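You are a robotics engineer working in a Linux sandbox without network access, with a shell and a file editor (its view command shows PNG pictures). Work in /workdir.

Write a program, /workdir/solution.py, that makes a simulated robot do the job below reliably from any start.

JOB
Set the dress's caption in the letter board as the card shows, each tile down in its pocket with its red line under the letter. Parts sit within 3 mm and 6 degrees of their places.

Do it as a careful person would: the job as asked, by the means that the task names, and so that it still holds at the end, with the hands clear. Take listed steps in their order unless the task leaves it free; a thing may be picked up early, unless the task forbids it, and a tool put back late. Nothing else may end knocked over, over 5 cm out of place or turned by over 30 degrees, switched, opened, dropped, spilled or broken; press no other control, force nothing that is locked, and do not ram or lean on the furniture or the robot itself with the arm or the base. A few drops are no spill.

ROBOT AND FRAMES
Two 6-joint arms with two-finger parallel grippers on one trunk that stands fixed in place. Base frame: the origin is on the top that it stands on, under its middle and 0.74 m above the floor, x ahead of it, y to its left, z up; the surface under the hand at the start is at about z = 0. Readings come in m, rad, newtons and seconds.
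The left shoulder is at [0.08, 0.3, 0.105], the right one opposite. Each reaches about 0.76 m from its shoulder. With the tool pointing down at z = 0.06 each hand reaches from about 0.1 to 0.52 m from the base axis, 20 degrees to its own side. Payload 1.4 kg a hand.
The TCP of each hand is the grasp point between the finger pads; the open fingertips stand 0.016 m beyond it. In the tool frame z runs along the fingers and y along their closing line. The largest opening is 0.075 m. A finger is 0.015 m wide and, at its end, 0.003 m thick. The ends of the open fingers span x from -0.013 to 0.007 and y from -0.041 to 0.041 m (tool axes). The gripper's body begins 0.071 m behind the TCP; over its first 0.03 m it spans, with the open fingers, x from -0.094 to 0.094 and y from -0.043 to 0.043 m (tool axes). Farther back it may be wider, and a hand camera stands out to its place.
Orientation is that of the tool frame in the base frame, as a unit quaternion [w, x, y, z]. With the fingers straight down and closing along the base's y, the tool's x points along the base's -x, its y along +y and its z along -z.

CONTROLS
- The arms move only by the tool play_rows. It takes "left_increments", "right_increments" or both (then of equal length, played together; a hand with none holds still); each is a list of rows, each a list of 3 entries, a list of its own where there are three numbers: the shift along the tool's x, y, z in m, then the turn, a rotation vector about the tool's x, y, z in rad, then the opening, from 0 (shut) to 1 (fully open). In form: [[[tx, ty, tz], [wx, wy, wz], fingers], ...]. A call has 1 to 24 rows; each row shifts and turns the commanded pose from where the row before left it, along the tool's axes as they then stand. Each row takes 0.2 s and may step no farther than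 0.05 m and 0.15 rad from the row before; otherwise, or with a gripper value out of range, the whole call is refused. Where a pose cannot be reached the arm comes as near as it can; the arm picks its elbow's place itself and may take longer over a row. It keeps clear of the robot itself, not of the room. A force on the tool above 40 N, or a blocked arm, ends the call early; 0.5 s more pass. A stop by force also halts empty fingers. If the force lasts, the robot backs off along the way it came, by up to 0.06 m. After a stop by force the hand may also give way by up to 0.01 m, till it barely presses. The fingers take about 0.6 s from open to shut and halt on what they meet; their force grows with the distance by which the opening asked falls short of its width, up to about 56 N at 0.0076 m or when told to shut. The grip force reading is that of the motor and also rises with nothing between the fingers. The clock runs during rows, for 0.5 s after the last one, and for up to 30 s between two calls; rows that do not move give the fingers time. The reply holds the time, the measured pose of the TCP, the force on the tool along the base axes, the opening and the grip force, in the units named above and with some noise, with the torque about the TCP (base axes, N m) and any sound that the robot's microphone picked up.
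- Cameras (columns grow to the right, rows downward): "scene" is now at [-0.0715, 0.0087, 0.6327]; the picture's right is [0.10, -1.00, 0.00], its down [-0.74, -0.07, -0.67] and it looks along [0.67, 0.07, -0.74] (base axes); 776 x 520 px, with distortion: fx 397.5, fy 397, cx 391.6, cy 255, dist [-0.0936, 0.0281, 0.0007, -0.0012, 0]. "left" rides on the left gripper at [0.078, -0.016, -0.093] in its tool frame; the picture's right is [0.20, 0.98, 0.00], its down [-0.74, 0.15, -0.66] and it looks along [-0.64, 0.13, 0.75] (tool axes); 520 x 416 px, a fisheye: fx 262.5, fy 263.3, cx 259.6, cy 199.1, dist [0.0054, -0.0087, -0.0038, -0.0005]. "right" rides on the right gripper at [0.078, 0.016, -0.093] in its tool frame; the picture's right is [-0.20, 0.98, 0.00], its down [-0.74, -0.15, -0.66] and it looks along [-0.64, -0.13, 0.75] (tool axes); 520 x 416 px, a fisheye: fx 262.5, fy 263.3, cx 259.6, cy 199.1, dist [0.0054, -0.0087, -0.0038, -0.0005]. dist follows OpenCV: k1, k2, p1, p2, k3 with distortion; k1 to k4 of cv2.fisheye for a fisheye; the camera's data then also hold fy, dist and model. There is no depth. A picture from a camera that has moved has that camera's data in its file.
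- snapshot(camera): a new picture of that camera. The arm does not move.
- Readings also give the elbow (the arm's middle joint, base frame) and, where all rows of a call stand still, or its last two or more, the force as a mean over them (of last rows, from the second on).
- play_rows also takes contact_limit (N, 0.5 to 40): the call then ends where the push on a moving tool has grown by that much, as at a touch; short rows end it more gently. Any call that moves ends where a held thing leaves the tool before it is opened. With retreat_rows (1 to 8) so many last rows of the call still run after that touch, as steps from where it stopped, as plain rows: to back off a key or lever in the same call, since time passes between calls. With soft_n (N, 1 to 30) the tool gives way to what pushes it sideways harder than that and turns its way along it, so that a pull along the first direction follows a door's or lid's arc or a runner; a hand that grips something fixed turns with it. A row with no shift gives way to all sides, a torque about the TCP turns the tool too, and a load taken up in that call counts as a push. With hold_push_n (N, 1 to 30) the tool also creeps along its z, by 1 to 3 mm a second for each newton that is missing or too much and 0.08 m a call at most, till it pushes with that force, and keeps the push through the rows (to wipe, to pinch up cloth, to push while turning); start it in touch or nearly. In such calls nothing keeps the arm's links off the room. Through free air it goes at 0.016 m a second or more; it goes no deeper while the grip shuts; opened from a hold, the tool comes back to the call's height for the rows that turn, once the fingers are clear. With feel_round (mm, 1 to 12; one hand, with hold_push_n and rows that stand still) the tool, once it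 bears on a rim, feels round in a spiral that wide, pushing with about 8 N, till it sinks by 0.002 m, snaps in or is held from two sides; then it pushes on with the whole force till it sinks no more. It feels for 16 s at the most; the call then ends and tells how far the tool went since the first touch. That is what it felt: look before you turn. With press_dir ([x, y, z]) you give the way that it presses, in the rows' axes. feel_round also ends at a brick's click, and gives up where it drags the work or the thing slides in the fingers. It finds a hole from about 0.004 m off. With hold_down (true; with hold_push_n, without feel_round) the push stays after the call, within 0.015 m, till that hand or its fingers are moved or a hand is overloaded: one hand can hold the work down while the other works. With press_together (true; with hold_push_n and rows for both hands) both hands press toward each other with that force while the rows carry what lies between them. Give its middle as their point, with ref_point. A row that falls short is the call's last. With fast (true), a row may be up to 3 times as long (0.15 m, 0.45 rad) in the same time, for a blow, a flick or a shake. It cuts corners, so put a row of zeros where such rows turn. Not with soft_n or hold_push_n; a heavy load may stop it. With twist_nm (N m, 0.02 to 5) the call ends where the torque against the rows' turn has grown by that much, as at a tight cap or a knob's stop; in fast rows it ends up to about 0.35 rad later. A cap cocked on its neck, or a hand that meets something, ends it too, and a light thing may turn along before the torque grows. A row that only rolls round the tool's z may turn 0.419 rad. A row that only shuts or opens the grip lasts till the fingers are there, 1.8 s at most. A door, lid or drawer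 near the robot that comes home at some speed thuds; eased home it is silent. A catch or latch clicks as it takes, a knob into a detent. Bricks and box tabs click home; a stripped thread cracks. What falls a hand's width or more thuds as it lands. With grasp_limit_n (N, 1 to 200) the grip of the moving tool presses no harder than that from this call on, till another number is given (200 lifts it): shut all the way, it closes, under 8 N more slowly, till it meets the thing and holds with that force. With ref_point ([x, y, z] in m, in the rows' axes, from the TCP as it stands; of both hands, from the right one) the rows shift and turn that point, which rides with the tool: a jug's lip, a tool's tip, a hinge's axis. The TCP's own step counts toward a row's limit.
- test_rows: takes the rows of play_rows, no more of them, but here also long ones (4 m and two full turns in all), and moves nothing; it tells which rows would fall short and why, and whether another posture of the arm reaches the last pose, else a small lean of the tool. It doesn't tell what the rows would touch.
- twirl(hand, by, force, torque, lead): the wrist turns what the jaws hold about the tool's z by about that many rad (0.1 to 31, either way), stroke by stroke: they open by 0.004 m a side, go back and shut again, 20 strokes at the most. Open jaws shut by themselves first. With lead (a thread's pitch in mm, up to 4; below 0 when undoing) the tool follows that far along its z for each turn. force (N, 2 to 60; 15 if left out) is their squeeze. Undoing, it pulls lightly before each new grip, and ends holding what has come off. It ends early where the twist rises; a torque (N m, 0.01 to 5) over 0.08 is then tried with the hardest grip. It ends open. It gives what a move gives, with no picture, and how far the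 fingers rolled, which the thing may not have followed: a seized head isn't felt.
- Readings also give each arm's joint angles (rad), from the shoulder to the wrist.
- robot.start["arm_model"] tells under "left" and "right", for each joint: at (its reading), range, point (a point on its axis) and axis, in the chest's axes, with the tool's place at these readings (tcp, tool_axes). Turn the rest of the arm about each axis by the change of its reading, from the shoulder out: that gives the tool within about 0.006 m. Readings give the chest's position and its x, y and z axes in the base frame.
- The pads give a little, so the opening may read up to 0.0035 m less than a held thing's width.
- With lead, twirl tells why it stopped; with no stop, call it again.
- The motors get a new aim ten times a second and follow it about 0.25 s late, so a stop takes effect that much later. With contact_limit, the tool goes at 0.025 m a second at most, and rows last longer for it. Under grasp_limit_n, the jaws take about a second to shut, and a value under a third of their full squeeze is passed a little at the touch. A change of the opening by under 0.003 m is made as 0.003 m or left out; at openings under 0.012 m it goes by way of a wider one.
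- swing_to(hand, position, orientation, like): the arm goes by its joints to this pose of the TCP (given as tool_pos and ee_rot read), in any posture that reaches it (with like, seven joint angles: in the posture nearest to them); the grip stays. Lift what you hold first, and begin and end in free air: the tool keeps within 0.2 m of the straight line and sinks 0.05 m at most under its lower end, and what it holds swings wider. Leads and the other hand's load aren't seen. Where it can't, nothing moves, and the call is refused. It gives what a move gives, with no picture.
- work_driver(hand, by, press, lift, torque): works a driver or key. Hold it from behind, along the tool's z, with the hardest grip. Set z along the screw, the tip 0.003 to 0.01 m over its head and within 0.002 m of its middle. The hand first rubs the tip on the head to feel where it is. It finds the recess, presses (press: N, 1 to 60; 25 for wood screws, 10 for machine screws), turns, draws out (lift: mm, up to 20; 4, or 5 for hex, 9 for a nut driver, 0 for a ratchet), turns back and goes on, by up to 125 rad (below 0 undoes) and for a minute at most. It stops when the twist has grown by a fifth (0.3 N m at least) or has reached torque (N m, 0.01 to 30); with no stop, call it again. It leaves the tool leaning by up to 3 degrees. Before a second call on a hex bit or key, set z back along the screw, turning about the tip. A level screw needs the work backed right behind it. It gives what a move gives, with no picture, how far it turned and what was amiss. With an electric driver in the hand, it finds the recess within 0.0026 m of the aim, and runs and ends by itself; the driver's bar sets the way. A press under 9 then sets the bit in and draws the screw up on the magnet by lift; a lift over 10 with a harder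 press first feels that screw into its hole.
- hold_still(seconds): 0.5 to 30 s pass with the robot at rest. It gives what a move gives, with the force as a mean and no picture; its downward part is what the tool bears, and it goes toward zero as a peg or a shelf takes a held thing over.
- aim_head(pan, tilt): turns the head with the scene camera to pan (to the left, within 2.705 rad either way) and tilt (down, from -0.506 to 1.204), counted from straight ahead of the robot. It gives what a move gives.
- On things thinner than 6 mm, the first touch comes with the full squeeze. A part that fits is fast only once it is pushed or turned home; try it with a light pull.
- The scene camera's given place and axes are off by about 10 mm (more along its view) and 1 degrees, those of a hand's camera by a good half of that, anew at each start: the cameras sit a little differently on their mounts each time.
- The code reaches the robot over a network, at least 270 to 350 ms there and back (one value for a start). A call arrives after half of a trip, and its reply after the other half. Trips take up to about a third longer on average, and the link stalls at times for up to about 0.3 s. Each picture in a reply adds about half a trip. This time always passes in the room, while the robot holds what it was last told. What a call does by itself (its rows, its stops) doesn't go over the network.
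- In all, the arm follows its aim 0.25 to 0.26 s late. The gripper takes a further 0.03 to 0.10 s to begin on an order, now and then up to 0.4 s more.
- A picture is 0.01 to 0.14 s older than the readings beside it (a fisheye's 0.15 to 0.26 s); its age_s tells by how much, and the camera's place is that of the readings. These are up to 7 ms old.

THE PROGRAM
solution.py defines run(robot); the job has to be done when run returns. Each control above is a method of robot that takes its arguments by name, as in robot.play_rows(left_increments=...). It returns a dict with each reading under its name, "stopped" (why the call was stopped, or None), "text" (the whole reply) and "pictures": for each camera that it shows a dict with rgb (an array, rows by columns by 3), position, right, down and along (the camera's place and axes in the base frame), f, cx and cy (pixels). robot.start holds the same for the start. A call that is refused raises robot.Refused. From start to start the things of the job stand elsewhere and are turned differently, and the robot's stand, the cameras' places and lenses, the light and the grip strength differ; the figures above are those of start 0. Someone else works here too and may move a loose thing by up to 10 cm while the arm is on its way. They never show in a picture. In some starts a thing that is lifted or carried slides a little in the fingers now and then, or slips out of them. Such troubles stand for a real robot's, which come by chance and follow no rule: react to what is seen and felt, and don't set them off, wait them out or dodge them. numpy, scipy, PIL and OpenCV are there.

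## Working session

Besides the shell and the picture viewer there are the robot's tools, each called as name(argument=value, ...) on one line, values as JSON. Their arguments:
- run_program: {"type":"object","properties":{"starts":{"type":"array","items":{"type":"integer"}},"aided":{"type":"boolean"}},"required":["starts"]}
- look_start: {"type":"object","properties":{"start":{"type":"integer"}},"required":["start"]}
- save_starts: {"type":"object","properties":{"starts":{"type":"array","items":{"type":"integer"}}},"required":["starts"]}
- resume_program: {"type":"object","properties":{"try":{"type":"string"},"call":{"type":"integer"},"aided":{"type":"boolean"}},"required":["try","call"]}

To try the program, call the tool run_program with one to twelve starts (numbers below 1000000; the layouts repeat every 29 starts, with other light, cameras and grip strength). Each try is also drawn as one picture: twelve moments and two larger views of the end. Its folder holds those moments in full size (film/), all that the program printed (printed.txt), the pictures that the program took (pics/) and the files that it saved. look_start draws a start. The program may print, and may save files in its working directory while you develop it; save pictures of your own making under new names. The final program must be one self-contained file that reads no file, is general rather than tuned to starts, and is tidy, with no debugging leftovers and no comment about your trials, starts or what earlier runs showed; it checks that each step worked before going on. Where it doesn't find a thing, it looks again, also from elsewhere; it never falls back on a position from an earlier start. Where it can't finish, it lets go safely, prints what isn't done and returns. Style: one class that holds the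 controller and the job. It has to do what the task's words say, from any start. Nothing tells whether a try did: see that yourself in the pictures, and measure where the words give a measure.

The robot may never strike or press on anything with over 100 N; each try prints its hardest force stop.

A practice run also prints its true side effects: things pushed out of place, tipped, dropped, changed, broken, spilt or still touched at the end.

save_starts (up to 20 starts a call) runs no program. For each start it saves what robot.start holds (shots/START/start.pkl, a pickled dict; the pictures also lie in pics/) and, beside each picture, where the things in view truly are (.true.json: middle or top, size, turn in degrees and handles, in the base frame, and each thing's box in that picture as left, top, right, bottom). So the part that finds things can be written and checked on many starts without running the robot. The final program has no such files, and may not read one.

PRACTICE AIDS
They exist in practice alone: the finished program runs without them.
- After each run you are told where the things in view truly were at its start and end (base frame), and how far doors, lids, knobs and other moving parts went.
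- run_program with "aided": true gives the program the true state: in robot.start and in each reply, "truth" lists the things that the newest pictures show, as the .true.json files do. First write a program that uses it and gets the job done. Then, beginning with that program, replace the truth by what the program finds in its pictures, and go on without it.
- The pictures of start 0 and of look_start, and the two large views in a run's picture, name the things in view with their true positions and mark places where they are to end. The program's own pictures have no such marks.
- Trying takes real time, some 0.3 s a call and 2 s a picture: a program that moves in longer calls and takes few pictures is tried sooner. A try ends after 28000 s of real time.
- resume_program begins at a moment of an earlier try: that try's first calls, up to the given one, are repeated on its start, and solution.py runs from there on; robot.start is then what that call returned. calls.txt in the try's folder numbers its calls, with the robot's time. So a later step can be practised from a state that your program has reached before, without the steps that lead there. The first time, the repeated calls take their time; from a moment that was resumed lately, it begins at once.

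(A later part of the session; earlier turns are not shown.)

```bash
cd /workdir/dev; ls; wc -l src/*; cat build.sh; cat tail.py; ls /workdir
```

```text
a1.py
a2.py
a3.py
a4.py
a5.py
a6.py
base_exp.py
build.sh
calib_board.py
cap.py
cb3.py
cb4.py
e1.py
ed.py
f1.py
f2.py
hv.py
kin0.py
lib.py
mkviews.py
mont.py
out
ov.py
ov2.py
ov3.py
ov4.py
p1.py
p2.py
p3.py
q1.py
q10.py
q11.py
q12.py
q2.py
q3.py
q4.py
q5.py
q6.py
q7.py
q8.py
q9.py
r1.py
r10.py
r11.py
r2.py
r3.py
r4.py
r5.py
r6.py
r7.py
r8.py
r9.py
reach.py
rs.py
show.py
sm.sh
src
src_ctx4
src_v1
t1.py
t2.py
t3.py
t4.py
t5.py
t6.py
t7.py
t8.py
tail.py
v0.py
x2.py
x3.py
x4.py
x_fric.py
   63 src/a_head.py
  176 src/b_geom.py
  275 src/c_cam.py
  196 src/d_find.py
  228 src/e_class.py
  151 src/f_move.py
  238 src/g_see.py
  340 src/h_job.py
 1667 total
#!/bin/bash
cd /workdir/dev
if [ "$1" = final ]; then cat src/[a-y]_*.py > ../solution.py; else cat src/[a-y]_*.py tail.py $1 > ../solution.py; fi
python -m py_compile ../solution.py && wc -l ../solution.py


# ======== practice-only logging
import pickle as _pk, time as _tm, traceback as _tb
_CAP=2000
_LOG=[]; _MV=[]; _J=[None]; _T=[]; _N=[0]; _NAMES=dict(zip([0,1,2,3,4,5,7,8,9,10,11,14,15,16,18,19,20],'VELVETDRESS£55U26')); _C={}; _W=[_tm.time()]
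class _Cap(BaseException): pass
def _f(a,k=1e3): return np.array2string(np.asarray(a,float)*k,precision=1,floatmode='fixed',suppress_small=True,max_line_width=200)
def _mm(v): return _f(np.r_[v[:3]*1e3,np.degrees(v[3:])],1)
def _p(*a): _T.append(f'{_N[0]:4d} '+' '.join(map(str,a)))
def _c(k): _C[k]=_C.get(k,0)+1
class _Robot:
    def __init__(s,r): s.r=r; s.start=r.start; s.Refused=r.Refused; s.last=r.start
    def __getattr__(s,n):
        def f(**k):
            if _N[0]>_CAP or _tm.time()-_W[0]>3000: raise _Cap()
            try: rep=getattr(s.r,n)(**k)
            except s.Refused as e: _p('REFUSED',n,str(e)[:150]); _c('refused'); raise
            _N[0]+=1; s.last=rep
            if n=='hold_still': _c('rest')
            if n=='play_rows':
                a=[a for a in _J[0].arms if a.name+'_increments' in k][0]
                _MV.append(dict(call=_N[0],arm=a.name,rows=k[a.name+'_increments'],t=rep['t'],q=rep[a.name+'_joint angles'],pos=rep[a.name+'_tool_pos'],cmd=a.command,force=rep[a.name+'_ft_force'],w=rep[a.name+'_gripper_width'],gf=rep[a.name+'_gripper_force'],text=rep['text'][:500] if rep['stopped'] or np.linalg.norm(a.command[:3,3]-rep[a.name+'_tool_pos'])>.012 else ''))
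            if rep.get('stopped'): _p('STOPPED',rep['stopped'][:120]); _c('stop')
            for l in rep.get('text','').split('\n'):
                if 'short' in l or 'sound' in l or 'thud' in l: _p('TEXT',l[:200]); _c('text')
            return rep
        return f
def _wrap(name,before=None,after=None):
    old=getattr(Typesetter,name)
    def new(s,*a,**k):
        x=before(s,*a,**k) if before else None
        r=old(s,*a,**k)
        if after: after(s,r,x,*a,**k)
        return r
    setattr(Typesetter,name,new)
def _nm(t): return _NAMES.get(max(t.scores,key=t.scores.get),'?')
def _gr(s,k): G=s.grasps; return f'q{G.quarter[k]} tilt{np.degrees(np.arccos(-G.pose[k,2,2]))*np.sign(-G.pose[k][2,0]):.0f} inc{np.degrees(np.arcsin(G.pose[k,2,1])):.0f} w{G.width[k]*1e3:.0f}'
_FIT=[None]; _sm=search_model
def search_model(*a,**k):
    _FIT[0]=r=_sm(*a,**k); return r
_FT=[None]; _ft=follow_tile
def follow_tile(view,pose,*a,**k):
    _FT[0]=r=_ft(view,pose,*a,**k); _LOG[-1].setdefault('fits',[]).append(r.pose)
    _p('    tile','clear' if r.clear else 'found' if r.found else 'NOTFOUND',f'{r.share:.2f} {r.count}',_mm(untwist(inverse(pose)@r.pose))); r.found or _c('unfit'); return r
def _pre_look(s,arm): _FIT[0]=None
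def _look(s,v,x,arm):
    f=_FIT[0]
    _LOG.append(dict(call=_N[0],arm=arm.name,pose=v.pose,tool=s.tool(arm),board=s.board(),seen=v.board,grip=arm.grip if arm.tile else None,filled=set(s.filled),width=arm.width,mount=arm.mount,read=arm.read,told=v.told,tiles=[t.pose for t in s.tiles],card=s.card_pose(),state=s.state.copy(),gains=arm.gains))
    _p('  look',arm.name[0],'board',bool(v.board),'LOST'*bool(s.board_lost),f and f'{f.share:.2f} {f.count}',_mm(f.offset) if f and f.count else '')
_wrap('look',_pre_look,_look)
_wrap('look_from_head',None,lambda s,r,x:(_c('head'),_p('HEAD board',_f(s.state[BOARD]*[1e3,1e3,57.3],1),len(s.glyphs))))
_wrap('calibrate',None,lambda s,r,x,arm:_p('CAL',arm.name,_f(s.state[arm.errors][:6],57.3),_f(s.state[arm.errors][FOOT]),_f(s.state[arm.errors][TOOL]),'tiles',len(s.tiles)))
_wrap('survey',lambda s,w:_N[0],lambda s,r,x,w:_N[0]>x and (_c('survey'),_p('SURVEY',_N[0]-x,len(s.tiles),'of',len(s.glyphs)-len(s.filled),' '.join(f'{_nm(t)}:{max(t.scores.values()):.2f}({t.pose[0,3]*1e3:.0f},{t.pose[1,3]*1e3:.0f},{t.pose[2,3]*1e3:.0f})' for t in s.tiles))))
_wrap('pick',lambda s,p:_p('PICK',_nm(p.tile),_f(p.tile.pose[:3,3]),p.arm.name,_gr(s,p.grasp),'->',p.pocket if p.pocket is not None else _f(p.place[:2,3]),f'cost {p.cost:.1f}'),lambda s,r,x,p:(_c('pick' if r else 'nopick'),_p(' picked',r,p.arm.width,_mm(untwist(s.grasps.pose[p.grasp]@p.arm.grip)) if r else '')))
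_wrap('rake_tile',lambda s,p:(_c('drag'),_p('DRAG',_nm(p.tile),_f(p.tile.pose[:3,3]),p.arm.name,_f(p.way),f'tilt {np.degrees(np.arccos(-p.touch[2,2])):.0f} cost {p.cost:.1f}')),lambda s,r,x,p:_p('DRAGGED',_f(p.tile.pose[:3,3]),any(t is p.tile for t in s.tiles)))
_wrap('pull_board',lambda s,p:(_c('pull'),_p('PULL',p.pocket,p.arm.name,f'cost {p.cost:.1f}')),lambda s,r,x,p:_p('PULLED',_f(s.pulled)))
_wrap('glide',None,lambda s,r,x,arm,poses,*a,**k:'lag' in k and _p('   haul',_f(s.tool(arm)[:3,3]),'lead',_f(arm.command[:3,3]-arm.read[:3,3])))
_wrap('insert',None,lambda s,r,x,arm,p:(_c('in' if p in s.filled else 'notin'),_p('INSERT',p,p in s.filled)))
_wrap('press_in',None,lambda s,r,x,arm,p:(r or _c('nopress'),_p(' press',r)))
_wrap('align',None,lambda s,r,x,arm,p:(r or _c('noalign'),_p(' align',r)))
_wrap('put_down',None,lambda s,r,x,*a:(_c('down'),_p('PUT DOWN')))
_wrap('inspect',None,lambda s,r,x:(_c('inspect'),_p('INSPECTED',len(s.filled))))
_wrap('lose',None,lambda s,r,x,t:(_c('lose'),_p('LOSE',_nm(t),_f(t.pose[:3,3]))))
_wrap('note_mishap',lambda s:(_c('mishap'),_p('MISHAP')))
_wrap('watch',None,lambda s,r,x,arm:_LOG[-1].update(grip=arm.grip) if r else (_c('drop'),_p('DROPPED')))
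_wrap('travel',None,lambda s,r,x,arm,g:r or (_c('nogo'),_p('TRAVEL FAILED',arm.name,_f(g[:3,3]),_mm(untwist(inverse(g)@s.tool(arm))))))
_wrap('nudge',lambda s,*a:_N[0],lambda s,r,x,arm,g,*a:_p('   nudge',_N[0]-x,_f(s.tool(arm)[:3,3]-g[:3,3]),'lead',_f(arm.command[:3,3]-arm.read[:3,3])))
_wrap('check_pocket',lambda s,p,v:_FT.__setitem__(0,None),lambda s,r,x,p,v:(p in s.filled or _c('unset'),_p('  CHECK',p,'skipped' if _FT[0] is None else 'ok' if p in s.filled else 'BAD')))
_of=Typesetter.offset_from
def _off(s,p,pose):
    r=_of(s,p,pose)
    if abs(r[:2]).max()<.02: _p('    offset',_mm(r))
    return r
Typesetter.offset_from=_off
def run(robot):
    J=_J[0]=Typesetter(_Robot(robot)); t=_tm.process_time(); _W[0]=_tm.time()
    try: J.run()
    except _Cap: print('CAPPED')
    finally:
        print('filled',len(J.filled),'calls',_N[0],'cpu',round(_tm.process_time()-t),'wall',round(_tm.time()-_W[0]),_C)
        open('trace.txt','w').write('\n'.join(_T)+'\n'); _pk.dump(_LOG,open('log.pkl','wb')); _pk.dump(_MV,open('moves.pkl','wb'))
__pycache__
dev
pics
runs
shots
solution.py
start0
```

```bash
cd /workdir/dev; cat src/a_head.py src/b_geom.py
```

```text
"""Set the caption that the card shows in the letter board, tile by tile.

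The head camera finds the board and reads the card.  The hand cameras find and read the tiles,
calibrate the arms against the board, and guide every grasp and every insertion.
"""
from contextlib import suppress
from itertools import combinations, product
from types import SimpleNamespace as Record

import cv2
import numpy as np
from scipy import ndimage
from scipy.optimize import linear_sum_assignment
from scipy.spatial.transform import Rotation

# The things, in metres.  Their frames lie in the middle of the underside, with x along the
# writing and y toward its top.
TILE, ROUNDING = np.array([0.030, 0.038, 0.020]), 0.0008
BAR_Y, BAR_HALF = -0.0134, np.array([0.0110, 0.0016])
BOARD_HALF, BOARD_TOP = np.array([0.151, 0.0999]), 0.018
POCKET_HALF, POCKET_FLOOR, CHAMFER = np.array([0.0155, 0.0194]), 0.012, 0.001
POCKETS = np.array([[0.042 * (column - 3), 0.0497 - 0.060 * row]
                    for row in range(3) for column in range(7)])

# The card.  Its frame lies in the middle of its green panel, where the board is drawn enlarged.
PANEL_HALF, CARD_BORDER, CARD_STAND = np.array([0.199, 0.1385]), 0.014, 0.12
CELLS = np.array([[0.0542 * (column - 3), 0.0572 - 0.0755 * row] for row in range(3) for column in range(7)])
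CELL_SCALE = np.array([1.58, 1.66])

# The arms.
SIDES = {"left": 1, "right": -1}
UPPER_ARM, FOREARM, WRIST, HAND = 0.264, (0.245, 0.060), 0.074, (0.1663, 0.0, -0.044)
JOINT_RANGE = np.array([[-2.58, 2.58], [-1.536, 2.059], [0.46, 3.054],
                        [-1.536, 1.536], [-1.536, 1.536], [-2.059, 2.059]])
ELBOW_GIVE = np.array([0, 0, 0.1, 0, 0, 0])  # the elbow can truly be this much straighter than it may read
JOINT_STEP = np.array([0.09, 0.018, 0.04, 0.09, 0.09, 0.09])  # per row; a quicker shoulder lets the hand dip
FULL_OPENING = 0.075
FINGER_OUTLINE = np.array([[0.0139, 0.0155, -0.0486], [0.0098, 0.0057, -0.0142], [0.0071, 0.0026, 0.016],
                           [0.0071, 0.0, 0.016], [-0.0062, 0.0, 0.016], [-0.0429, 0.0, -0.0376]])

GRIP_FORCE = 25
TIP_HEIGHT = 0.0095  # of the fingertips over the underside of a held tile
CARRY_HEIGHT = 0.046  # of a carried tile over the table
BOARD_PULL = 0.05  # how far the fingertips go to pull the board nearer, which moves it a centimetre less
AWKWARD = 2.2  # cost of a grasp from which it pays to bring the thing nearer first

# Spread of the errors that are calibrated.  For an arm: the joints' offsets, their play, the place
# of its foot, and the pose of its tool.  Then the pose of the head's camera, and that of the board.
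OFFSETS, PLAY, FOOT, TOOL = slice(0, 6), slice(6, 12), slice(12, 15), slice(15, 21)
HEAD, BOARD = slice(42, 48), slice(48, 51)
ARM_SPREAD = np.append([0.012, 0.01, 0.016, 0.05, 0.025, 0.045], np.repeat([0.0025, 0.004, 0.0025, 0.0007, 0.007], 3))
SPREAD = np.concatenate([ARM_SPREAD, ARM_SPREAD, [0.007, 0.007, 0.012] + [0.012] * 3, [0.1, 0.1, 0.5]])

# How far a tile may be from a first guess, in shift and turn: on the table, on something else, in a pocket.
LYING = np.array([0.004, 0.004, 0.002, 0.005, 0.005, 0.06])
PERCHED = np.array([0.004, 0.004, 0.004, 0.1, 0.1, 0.1])
SEATED = np.array([0.001, 0.001, 0.0015, 0.03, 0.03, 0.02])

LEGIBLE = 0.9  # likeness to a glyph of the card from which a tile counts as read
SAME_LETTER = 0.955  # likeness from which two glyphs of the card count as one

# What an edge of a model looks like, going inward.
GREENER, DARKER, CREAMIER, DIFFERENT = range(4)


# ---------------------------------------------------------------- poses and kinematics

def shift(x, y, z):
    x, y, z = np.broadcast_arrays(x, y, z)
    pose = np.tile(np.eye(4), x.shape + (1, 1))
    pose[..., :3, 3] = np.stack([x, y, z], -1)
    return pose


def turn(axis, angle):
    angle = np.asarray(angle, float)
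    i, j = {"x": (1, 2), "y": (2, 0), "z": (0, 1)}[axis]
    pose = np.tile(np.eye(4), angle.shape + (1, 1))
    pose[..., i, i] = pose[..., j, j] = np.cos(angle)
    pose[..., j, i] = np.sin(angle)
    pose[..., i, j] = -np.sin(angle)
    return pose


def flat(x, y, yaw, z=0.0):
    return shift(x, y, z) @ turn("z", yaw)


def twist(vectors):
    """The pose for a shift and a rotation vector."""
    vectors = np.asarray(vectors, float)
    pose = shift(*vectors[..., :3].T)
    pose[..., :3, :3] = Rotation.from_rotvec(vectors[..., 3:]).as_matrix()
    return pose


def untwist(pose):
    return np.concatenate([pose[:3, 3], Rotation.from_matrix(pose[:3, :3]).as_rotvec()])


def inverse(pose):
    return np.linalg.inv(pose)


def apply(pose, points):
    return points @ np.swapaxes(pose[..., :3, :3], -1, -2) + pose[..., None, :3, 3]


def yaw_of(pose):
    return np.arctan2(pose[..., 1, 0], pose[..., 0, 0])


def lean_of(pose):
    return np.arccos(np.clip(pose[..., 2, 2], -1, 1))


def levelled(pose, z=0.0):
    return flat(pose[0, 3], pose[1, 3], yaw_of(pose), z)


def apart(a, b):
    """Distance between two poses as seen from above."""
    return np.linalg.norm(a[..., :2, 3] - b[..., :2, 3], axis=-1)


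def forward(side, q):
    """Pose of the TCP at the joint angles q."""
    q = np.moveaxis(np.asarray(q, float), -1, 0)
    return (flat(0.06, 0.3 * side, q[0], 0.105) @ shift(0.02, 0, 0) @ turn("y", q[1])
            @ shift(0, 0, UPPER_ARM) @ turn("y", q[2] - np.pi / 2)
            @ shift(FOREARM[0], 0, FOREARM[1]) @ turn("y", q[3]) @ shift(WRIST, 0, 0)
            @ turn("z", q[4]) @ turn("x", q[5]) @ shift(*HAND) @ turn("y", np.pi / 2))


def backward(side, pose):
    """Joint angles for a pose of the TCP; out of reach, the elbow comes out straight."""
    wrist = pose @ (turn("y", -np.pi / 2) @ shift(*-np.array(HAND)))
    x, y, z = np.moveaxis(wrist[..., :3, 3] - [0.06, 0.3 * side, 0.105], -1, 0)
    pan = np.arctan2(y, x)
    m = turn("z", -pan) @ wrist
    pitch = np.arctan2(-m[..., 2, 0], m[..., 0, 0])
    out, up = np.hypot(x, y) - 0.02 - WRIST * np.cos(pitch), z + WRIST * np.sin(pitch)
    span, fore = np.hypot(out, up), np.hypot(*FOREARM)
    bend = np.arccos(np.clip((span ** 2 - UPPER_ARM ** 2 - fore ** 2) / (2 * UPPER_ARM * fore), -1, 1))
    shoulder = np.arctan2(out, up) - np.arctan2(fore * np.sin(bend), UPPER_ARM + fore * np.cos(bend))
    elbow = bend + np.arctan2(FOREARM[1], FOREARM[0])
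    return np.stack([pan, shoulder, elbow, pitch - shoulder - elbow + np.pi / 2,
                     np.arcsin(np.clip(m[..., 1, 0], -1, 1)), np.arctan2(-m[..., 1, 2], m[..., 1, 1])], -1)


def room_in_range(q):
    return np.minimum(q - JOINT_RANGE[:, 0], JOINT_RANGE[:, 1] - q).min(-1)


def kept_in_range(q):
    """The joint angles brought into their range; too straight an elbow draws the hand back, not down."""
    lacking = np.maximum(JOINT_RANGE[2, 0] - q[..., 2:3], 0)
    return np.clip(q + lacking * [0, -0.49, 1, -0.51, 0, 0], *JOINT_RANGE.T)


def aimed(heading, tilt, roll=0.0):
    """Orientation of a hand whose fingers point down, tilted toward the heading, away from its camera."""
    return turn("z", heading) @ turn("y", np.pi - np.asarray(tilt)) @ turn("z", roll)


def box_corners(size):
    return np.array([[x, y, z] for x in (-0.5, 0.5) for y in (-0.5, 0.5) for z in (0, 1)]) * size


# ---------------------------------------------------------------- grasps and clearance

def hand_points():
    """Points on a shut hand, how they part as it opens, and the distance each is to keep."""
    points = []
    for z in (0.016, 0.011, 0.005, -0.002, -0.01, -0.02, -0.03, -0.045, -0.06):
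        back = np.interp(-z, (-0.016, 0.01, 0.045, 0.06), (-0.006, -0.028, -0.068, -0.095))
        front, thick = 0.007 + 0.1 * (0.016 - z), 0.003 + 0.27 * (0.016 - z)
        points += [[x, jaw * y, z, jaw / 2] for jaw in (1, -1) for y in (0, thick)
                   for x in np.linspace(back, front, 3 if z > 0 else 5)]
    points += [[x, y, z, 0] for x in np.linspace(-0.095, 0.01, 5) for y in (-0.045, 0, 0.045)
               for z in (-0.062, -0.09)]
    points += [[radius * np.cos(angle) - 0.044, radius * np.sin(angle), z, 0] for angle in np.arange(8) * np.pi / 4
               for z, radius in [(-0.13, 0.035), (-0.18, 0.05), (-0.24, 0.055)]]
    points = np.array(points)
    return points[:, :3], np.outer(points[:, 3], [0, 1, 0])


def camera_points(side):
    """Points on the camera of a hand and on its bracket."""
    case = (box_corners([0.024, 0.024, 0.024]) - [0, 0, 0.012]) @ turn("y", -0.72)[:3, :3].T
    bracket = [[x, y, -0.095] for x in (0.03, 0.06) for y in (-0.025, 0.025)]
    return np.concatenate([case + [0.087, -0.018 * side, -0.1035], bracket])


def distance_to(box, points):
    pose, size = box
    return (np.abs(apply(inverse(pose), points) - [0, 0, size[2] / 2]) - np.asarray(size) / 2).max(-1)


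def clearance(poses, points, boxes):
    """How far points that ride on poses stay off the table and off boxes, beyond a margin."""
    placed = apply(poses, points)
    gap = placed[..., 2].copy()
    for box in boxes:
        near = distance_to(box, poses[:, :3, 3]) < 0.2
        gap[near] = np.minimum(gap[near], distance_to(box, placed[near]))
    return (gap - 0.025 * np.linalg.norm(points, axis=-1)).min(-1)


def grasp_table():
    """Ways to hold a tile: the tool's pose in the tile's frame, the width gripped, and their costs.

    Square grasps can set a tile in a pocket.  Askew ones reach farther, and only fetch it.
    """
    square = product([*range(-25, 45, 5), 43, 46, 49], [0], [0], (0, 0.005, 0.01, 0.014))
    askew = product((40, 45, 49, 53, 57), range(-30, 31, 10), (-24, -16, -8, 0, 8, 16, 24), (0.005, 0.01, 0.014))
    outline = np.column_stack([rectangle(TILE[:2] / 2, (9, 9), 1)[0], np.full(36, TILE[2] - 0.004)])
    rows = []
    for (*angles, short), quarter in product([*square, *askew], range(4)):
        tilt, skew, roll = np.radians(angles)
        height = TIP_HEIGHT + 0.016 * np.cos(tilt) + 0.007 * abs(np.sin(tilt))
        pose = (turn("z", quarter * np.pi / 2) @ flat(-short, 0, skew)
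                @ shift(-0.008 * np.sin(tilt), 0, height) @ aimed(0, tilt, roll))
        spanned = apply(inverse(pose), outline)
        width = 2 * np.abs(spanned[spanned[:, 2] < 0.021, 1]).max()
        off_square = np.arccos(min(abs(pose[1 - quarter % 2, 1]), 1))
        if short <= TILE[quarter % 2] / 2 - 0.0045 and off_square < 0.55 and width < 0.06:
            to_pick = 0.6 * tilt ** 2 + 40 * short + 2 * off_square + 3 * abs(roll)
            to_insert = np.inf if skew or roll else 3 * abs(tilt) ** 3 + 0.2 * (quarter % 2)
            rows.append((pose, width, quarter, to_pick, to_insert))
    return Record(**dict(zip(("pose", "width", "quarter", "to_pick", "to_insert"), map(np.array, zip(*rows)))))


def squared(grip):
    """A tile's pose in the tool frame once the shutting fingers have centred and squared it."""
    axis = grip[:3, np.argmax(np.abs(grip[1, :3]))]
    middle = (grip @ shift(0, 0, TILE[2] / 2))[:3, 3]
    rotation = Rotation.align_vectors([0, np.sign(axis[1]), 0], axis)[0].as_rotvec()
    return shift(*middle * [1, 0, 1]) @ twist([0, 0, 0, *rotation]) @ shift(*-middle) @ grip
```

```bash
cd /workdir/dev; cat src/e_class.py
```

```text
# ---------------------------------------------------------------- the controller and the job

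class Typesetter:
    """Drives both arms and sets the caption."""

    def __init__(self, robot):
        self.robot = robot
        self.arms = [Record(name=name, side=side, number=k, errors=slice(21 * k, 21 * k + 21), opening=FULL_OPENING,
                            lead=np.zeros(3), mount=None, gains=None, view=None, tile=None, grip=None, parked=False)
                     for k, (name, side) in enumerate(SIDES.items())]
        self.state, self.covariance = np.zeros(len(SPREAD)), np.diag(SPREAD ** 2)
        self.grasps = grasp_table()
        self.hand, self.parting = hand_points()
        self.card, self.glyphs = None, {}
        self.tiles, self.filled = [], {}
        self.failed = np.zeros((len(POCKETS), 2, len(self.grasps.pose)))
        self.board_lost, self.board_vouched, self.pulled = True, False, 0.0
        self.order, self.hauls, self.mishaps = None, [], 0
        self.spots = face_grid([0.36, 0.56], 0.03, TILE[2]).reshape(-1, 3) + [0.46, 0, 0]
        self.unseen = np.ones(len(self.spots), bool)
        self.take_readings(robot.start)
        for arm in self.arms:
            arm.command, arm.home = arm.read, backward(arm.side, arm.read)
            arm.told_mount = inverse(arm.read) @ make_view(robot.start["pictures"][arm.name]).told

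    # ------------------------------------------------------------ where things truly are

    def take_readings(self, reply):
        for arm in self.arms:
            arm.read = shift(*reply[arm.name + "_tool_pos"])
            arm.read[:3, :3] = Rotation.from_quat(np.roll(reply[arm.name + "_ee_rot"], -1)).as_matrix()
            arm.width = reply[arm.name + "_gripper_width"]

    @staticmethod
    def foot(arm, errors):
        """Shift of a whole arm; the readings of its hand's place are nearly true in the posture at the start."""
        read, true = forward(arm.side, [arm.home, arm.home + errors[OFFSETS]])[:, :3, 3]
        return shift(*errors[FOOT] + read - true)

    def tool(self, arm, joints=None, state=None):
        """True pose of a hand's TCP, now or where its joints read as given."""
        errors = (self.state if state is None else state)[arm.errors]
        joints = backward(arm.side, arm.read) if joints is None else joints
        return self.foot(arm, errors) @ forward(arm.side, joints + errors[OFFSETS] + errors[PLAY]) @ twist(errors[TOOL])

    def joints(self, arm, poses):
        """What the joints read at true poses of the TCP, and how far they and their readings stay within range."""
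        errors = self.state[arm.errors]
        read = backward(arm.side, inverse(self.foot(arm, errors)) @ poses @ inverse(twist(errors[TOOL])))
        read = read - errors[OFFSETS] - errors[PLAY]
        return read, np.minimum(room_in_range(read), room_in_range(backward(arm.side, poses) + ELBOW_GIVE))

    def board(self, state=None):
        return flat(*(self.state if state is None else state)[BOARD])

    def card_pose(self):
        return self.card.told @ twist(self.state[HEAD]) @ self.card.relative

    def seat(self, pocket):
        """Pose of a tile that is down in a pocket."""
        return self.board() @ shift(*POCKETS[pocket], POCKET_FLOOR)

    def boxes(self, without=None, filled=None):
        """What a hand has to keep off."""
        boxes = [(shift(0.06, 0.3 * side, 0), size) for side in (1, -1)
                 for size in ([0.085, 0.085, 0.16], [0.1, 0.24, 0.025])]
        if self.card:
            boxes += [(self.card_pose() @ shift(0, 0, -CARD_STAND), [*2 * (PANEL_HALF + CARD_BORDER), CARD_STAND + 0.005]),
                      (self.board(), [*2 * BOARD_HALF, BOARD_TOP])]
        boxes += [(self.seat(pocket), TILE) for pocket in (self.filled if filled is None else filled)]
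        return boxes + [(tile.pose, TILE) for tile in self.tiles if tile is not without]

    def body(self, arm, opening):
        """Points on a hand and its camera, for one opening or for several."""
        hand = self.hand + np.multiply.outer(opening, self.parting)
        camera = camera_points(arm.side)
        return np.concatenate([hand, np.broadcast_to(camera, hand.shape[:-2] + camera.shape)], -2)

    # ------------------------------------------------------------ planning

    def reach_cost(self, arm, poses):
        """Cost of the postures for poses of the tool and for lifting from them."""
        joints, room = self.joints(arm, poses)
        room = np.minimum(room, self.joints(arm, shift(0, 0, 0.018) @ poses)[1])
        inside = (room > 0.04) & (poses[..., 1, 3] * arm.side > -np.minimum(0.5 * poses[..., 0, 3] + 0.03, 0.22))
        return np.where(inside, 3 * np.maximum(0.2 - room, 0) + 1.5 * np.maximum(0.8 - joints[..., 2], 0), np.inf)

    def hold_costs(self, pose, costs, gap, boxes):
        """Cost of each grasp of each arm on a tile at pose; infinite where it does not reach or fit."""
        poses = pose @ self.grasps.pose
        costs = costs + [self.reach_cost(arm, poses) for arm in self.arms]
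        for arm, cost in zip(self.arms, costs):
            able = np.flatnonzero(np.isfinite(cost))
            for some in np.array_split(able[np.argsort(cost[able])], len(able) // 250 + 1):
                if len(some) and cost[some[0]] > cost.min() + 1.5:
                    cost[some] = np.inf
                    continue
                room = clearance(poses[some], self.body(arm, self.grasps.width[some] + 2 * gap), boxes)
                cost[some] += np.where(room > 0, 150 * np.maximum(0.003 - room, 0), np.inf)
        return costs

    def pick_costs(self, tile, filled=None):
        return self.hold_costs(tile.pose, self.grasps.to_pick + tile.failed, 0.004, self.boxes(tile, filled))

    def insert_costs(self, pocket, tile=None, filled=None):
        costs = self.grasps.to_insert + self.failed[pocket]
        return self.hold_costs(self.seat(pocket), costs, 0.002, self.boxes(tile, filled))

    def blame(self, failed, plan, weight=1.0):
        """Make a plan's grasp, and those like it, dearer after it has failed."""
        grasps = self.grasps
        alike = np.linalg.norm(grasps.pose - grasps.pose[plan.grasp], axis=(1, 2)) < 0.15
        failed[plan.arm.number] += weight * (0.5 * alike + 0.5 * (grasps.quarter == grasps.quarter[plan.grasp]))

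    def free_places(self, tile):
        """Poses on the table where a tile can be put down to be gripped anew."""
        spots = self.spots[(self.spots[:, 0] < 0.6) & (np.abs(self.spots[:, 1]) < 0.45)]
        for box in self.boxes(tile):
            spots = spots[distance_to(box, spots) > 0.042]
        return flat(spots[:, :1], spots[:, 1:2], np.arange(12) * np.pi / 6).reshape(-1, 4, 4)

    def best_of_each_side(self, costs):
        """For each arm and each side of the tile, the cheapest grasp: arm, grasp and cost."""
        for number, quarter in product(range(2), range(4)):
            row = np.where(self.grasps.quarter == quarter, costs[number], np.inf)
            if np.isfinite(row.min()):
                yield self.arms[number], row.argmin(), row.min()

    def plan_stopover(self, tile, picks, inserts):
        """The cheapest way to put a tile down where it can be gripped as its pocket needs."""
        places, grasps, boxes = self.free_places(tile), self.grasps, self.boxes(tile)
        firsts, seconds = ([(arm, grasp, cost + self.reach_cost(arm, places @ grasps.pose[grasp]))
                            for arm, grasp, cost in self.best_of_each_side(costs)] for costs in (picks, inserts))
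        travel = apart(places, tile.pose) + apart(places, self.board())
        best = Record(cost=np.inf)
        for (arm, grasp, put), (taker, regrasp, take) in product(firsts, seconds):
            costs = put + take + travel + grasps.to_pick[regrasp] + 0.8
            order = np.argsort(costs)[:40]
            order = order[costs[order] < best.cost]
            if len(order):
                for hand, k in ((arm, grasp), (taker, regrasp)):
                    gap = clearance(places[order] @ grasps.pose[k], self.body(hand, grasps.width[k] + 0.016), boxes)
                    costs[order] += np.where(gap > -0.0005, 100 * np.maximum(0.003 - gap, 0), np.inf)
                choice = order[costs[order].argmin()]
                if costs[choice] < best.cost:
                    best = Record(cost=costs[choice], act=self.move_tile, tile=tile, arm=arm, grasp=grasp,
                                  place=places[choice], pocket=None)
        return best

    def plan_haul(self, point, way, angles, boxes, sunk=0.0):
        """The cheapest way to hook shut fingertips in at a point and draw them along a way."""
        heading, tilt, roll = np.radians(list(product(*angles))).T
        poses = aimed(heading + np.arctan2(-way[1], -way[0]), tilt, roll)
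        tips = apply(poses, self.hand[self.hand[:, 2] > 0.015])
        poses = shift(*(point - np.column_stack([tips[..., :2].mean(1), tips[..., 2].min(1)])).T) @ poses
        steps = [shift(*share * way) @ poses for share in np.linspace(0, 1, 4)]
        best, effort = Record(cost=np.inf), 0.5 * tilt ** 2 + np.abs(heading)
        for tried in self.hauls:
            effort += (apart(poses, tried) < 0.025) * (0.4 + (np.linalg.norm(poses - tried, axis=(1, 2)) < 0.3))
        for arm in self.arms:
            costs = effort + np.max([self.reach_cost(arm, step) for step in steps], 0)
            for step in steps if costs.min() < best.cost else []:
                room = clearance(shift(0, 0, sunk) @ step, self.body(arm, 0), boxes)
                costs += np.where(room > 0, 30 * np.maximum(0.005 - room, 0), np.inf)
            if costs.min() < best.cost:
                best = Record(cost=costs.min(), arm=arm, touch=poses[costs.argmin()], way=way)
        return best

    def plan_rake(self, tile):
        """The cheapest way to rake a tile, by its far edge, to where it is easier to pick up."""
        best, boxes, middle = Record(cost=np.inf), self.boxes(tile), tile.pose[:3, 3] + [0, 0, TILE[2] / 2]
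        for length, heading in product((0.03, 0.05, 0.08), np.radians(np.arange(110, 251, 10))):
            along = np.array([np.cos(heading), np.sin(heading), 0])
            room = np.min([distance_to(box, middle + np.outer(np.linspace(0, length, 6), along)) for box in boxes], 0)
            if room[1:].min() < min(room[0], 0.025):
                continue
            square = np.abs(along @ tile.pose[:3, :2])
            behind = middle - along * (0.008 + 1 / (square / (TILE[:2] / 2)).max())
            plan = self.plan_haul(behind, length * along, [(-15, 0, 15), range(20, 66, 5), (0, -90, 90)], boxes)
            plan.cost += 0.5 + 4 * length + square.min()
            if plan.cost < best.cost:
                plan.cost += self.hold_costs(shift(*plan.way) @ tile.pose, self.grasps.to_pick, 0.004, boxes).min()
                best = min(best, plan, key=lambda plan: plan.cost)
        best.act, best.tile = self.rake_tile, tile
        return best

    def plan_pull(self):
        """The cheapest way to pull the board nearer by one of its empty pockets."""
        plans, way = [], np.array([self.pulled - BOARD_PULL, 0, 0])
        for pocket in set(range(len(POCKETS))) - set(self.filled):
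            plan = self.plan_haul(self.seat(pocket)[:3, 3], way, [range(-60, 61, 20), (-12, -6, 0), [0]],
                                  self.boxes(), BOARD_TOP - POCKET_FLOOR + 0.006)
            ahead, aside = (self.board() - self.seat(pocket))[:2, 3]
            plan.cost, plan.act, plan.pocket = plan.cost + 15 * abs(aside) - 3 * ahead, self.pull_board, pocket
            plans.append(plan)
        return min(plans, key=lambda plan: plan.cost)

    def plan_fetch(self, tile):
        """The cheapest way to get a tile from an awkward place to a handy one."""
        picks = self.pick_costs(tile)
        plan = self.plan_stopover(tile, picks, np.array([self.grasps.to_insert] * 2))
        if picks.min() > AWKWARD and tile.pose[2, 3] < 0.008:
            rake = self.plan_rake(tile)
            return rake if rake.cost < picks.min() else plan
        return plan

    def plan_tile(self, tile, pocket):
        """The cheapest next move that brings a tile toward a pocket."""
        picks, inserts = self.pick_costs(tile), self.insert_costs(pocket, tile)
        costs = picks + inserts
        number, grasp = np.unravel_index(costs.argmin(), costs.shape)
        direct = Record(cost=costs.min(), act=self.move_tile, tile=tile, arm=self.arms[number], grasp=grasp,
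                        place=levelled(tile.pose), pocket=pocket)
        if direct.cost <= picks.min() + inserts.min() + 1.0:
            return direct
        return min(direct, self.plan_stopover(tile, picks, inserts), key=lambda plan: plan.cost)

    def pocket_order(self):
        """The open pockets, so that none is walled in by those before it."""
        left, order = set(self.glyphs) - set(self.filled), []
        while left:
            costs = {pocket: self.insert_costs(pocket, filled={*self.filled, *left} - {pocket}).min() for pocket in left}
            easy = sorted(left, key=lambda pocket: (costs[pocket], self.seat(pocket)[0, 3]))
            easy = [pocket for pocket in easy if pocket == easy[0] or costs[pocket] < costs[easy[0]] + 0.3]
            left, order = left - set(easy), order + easy
        return order[::-1]
```

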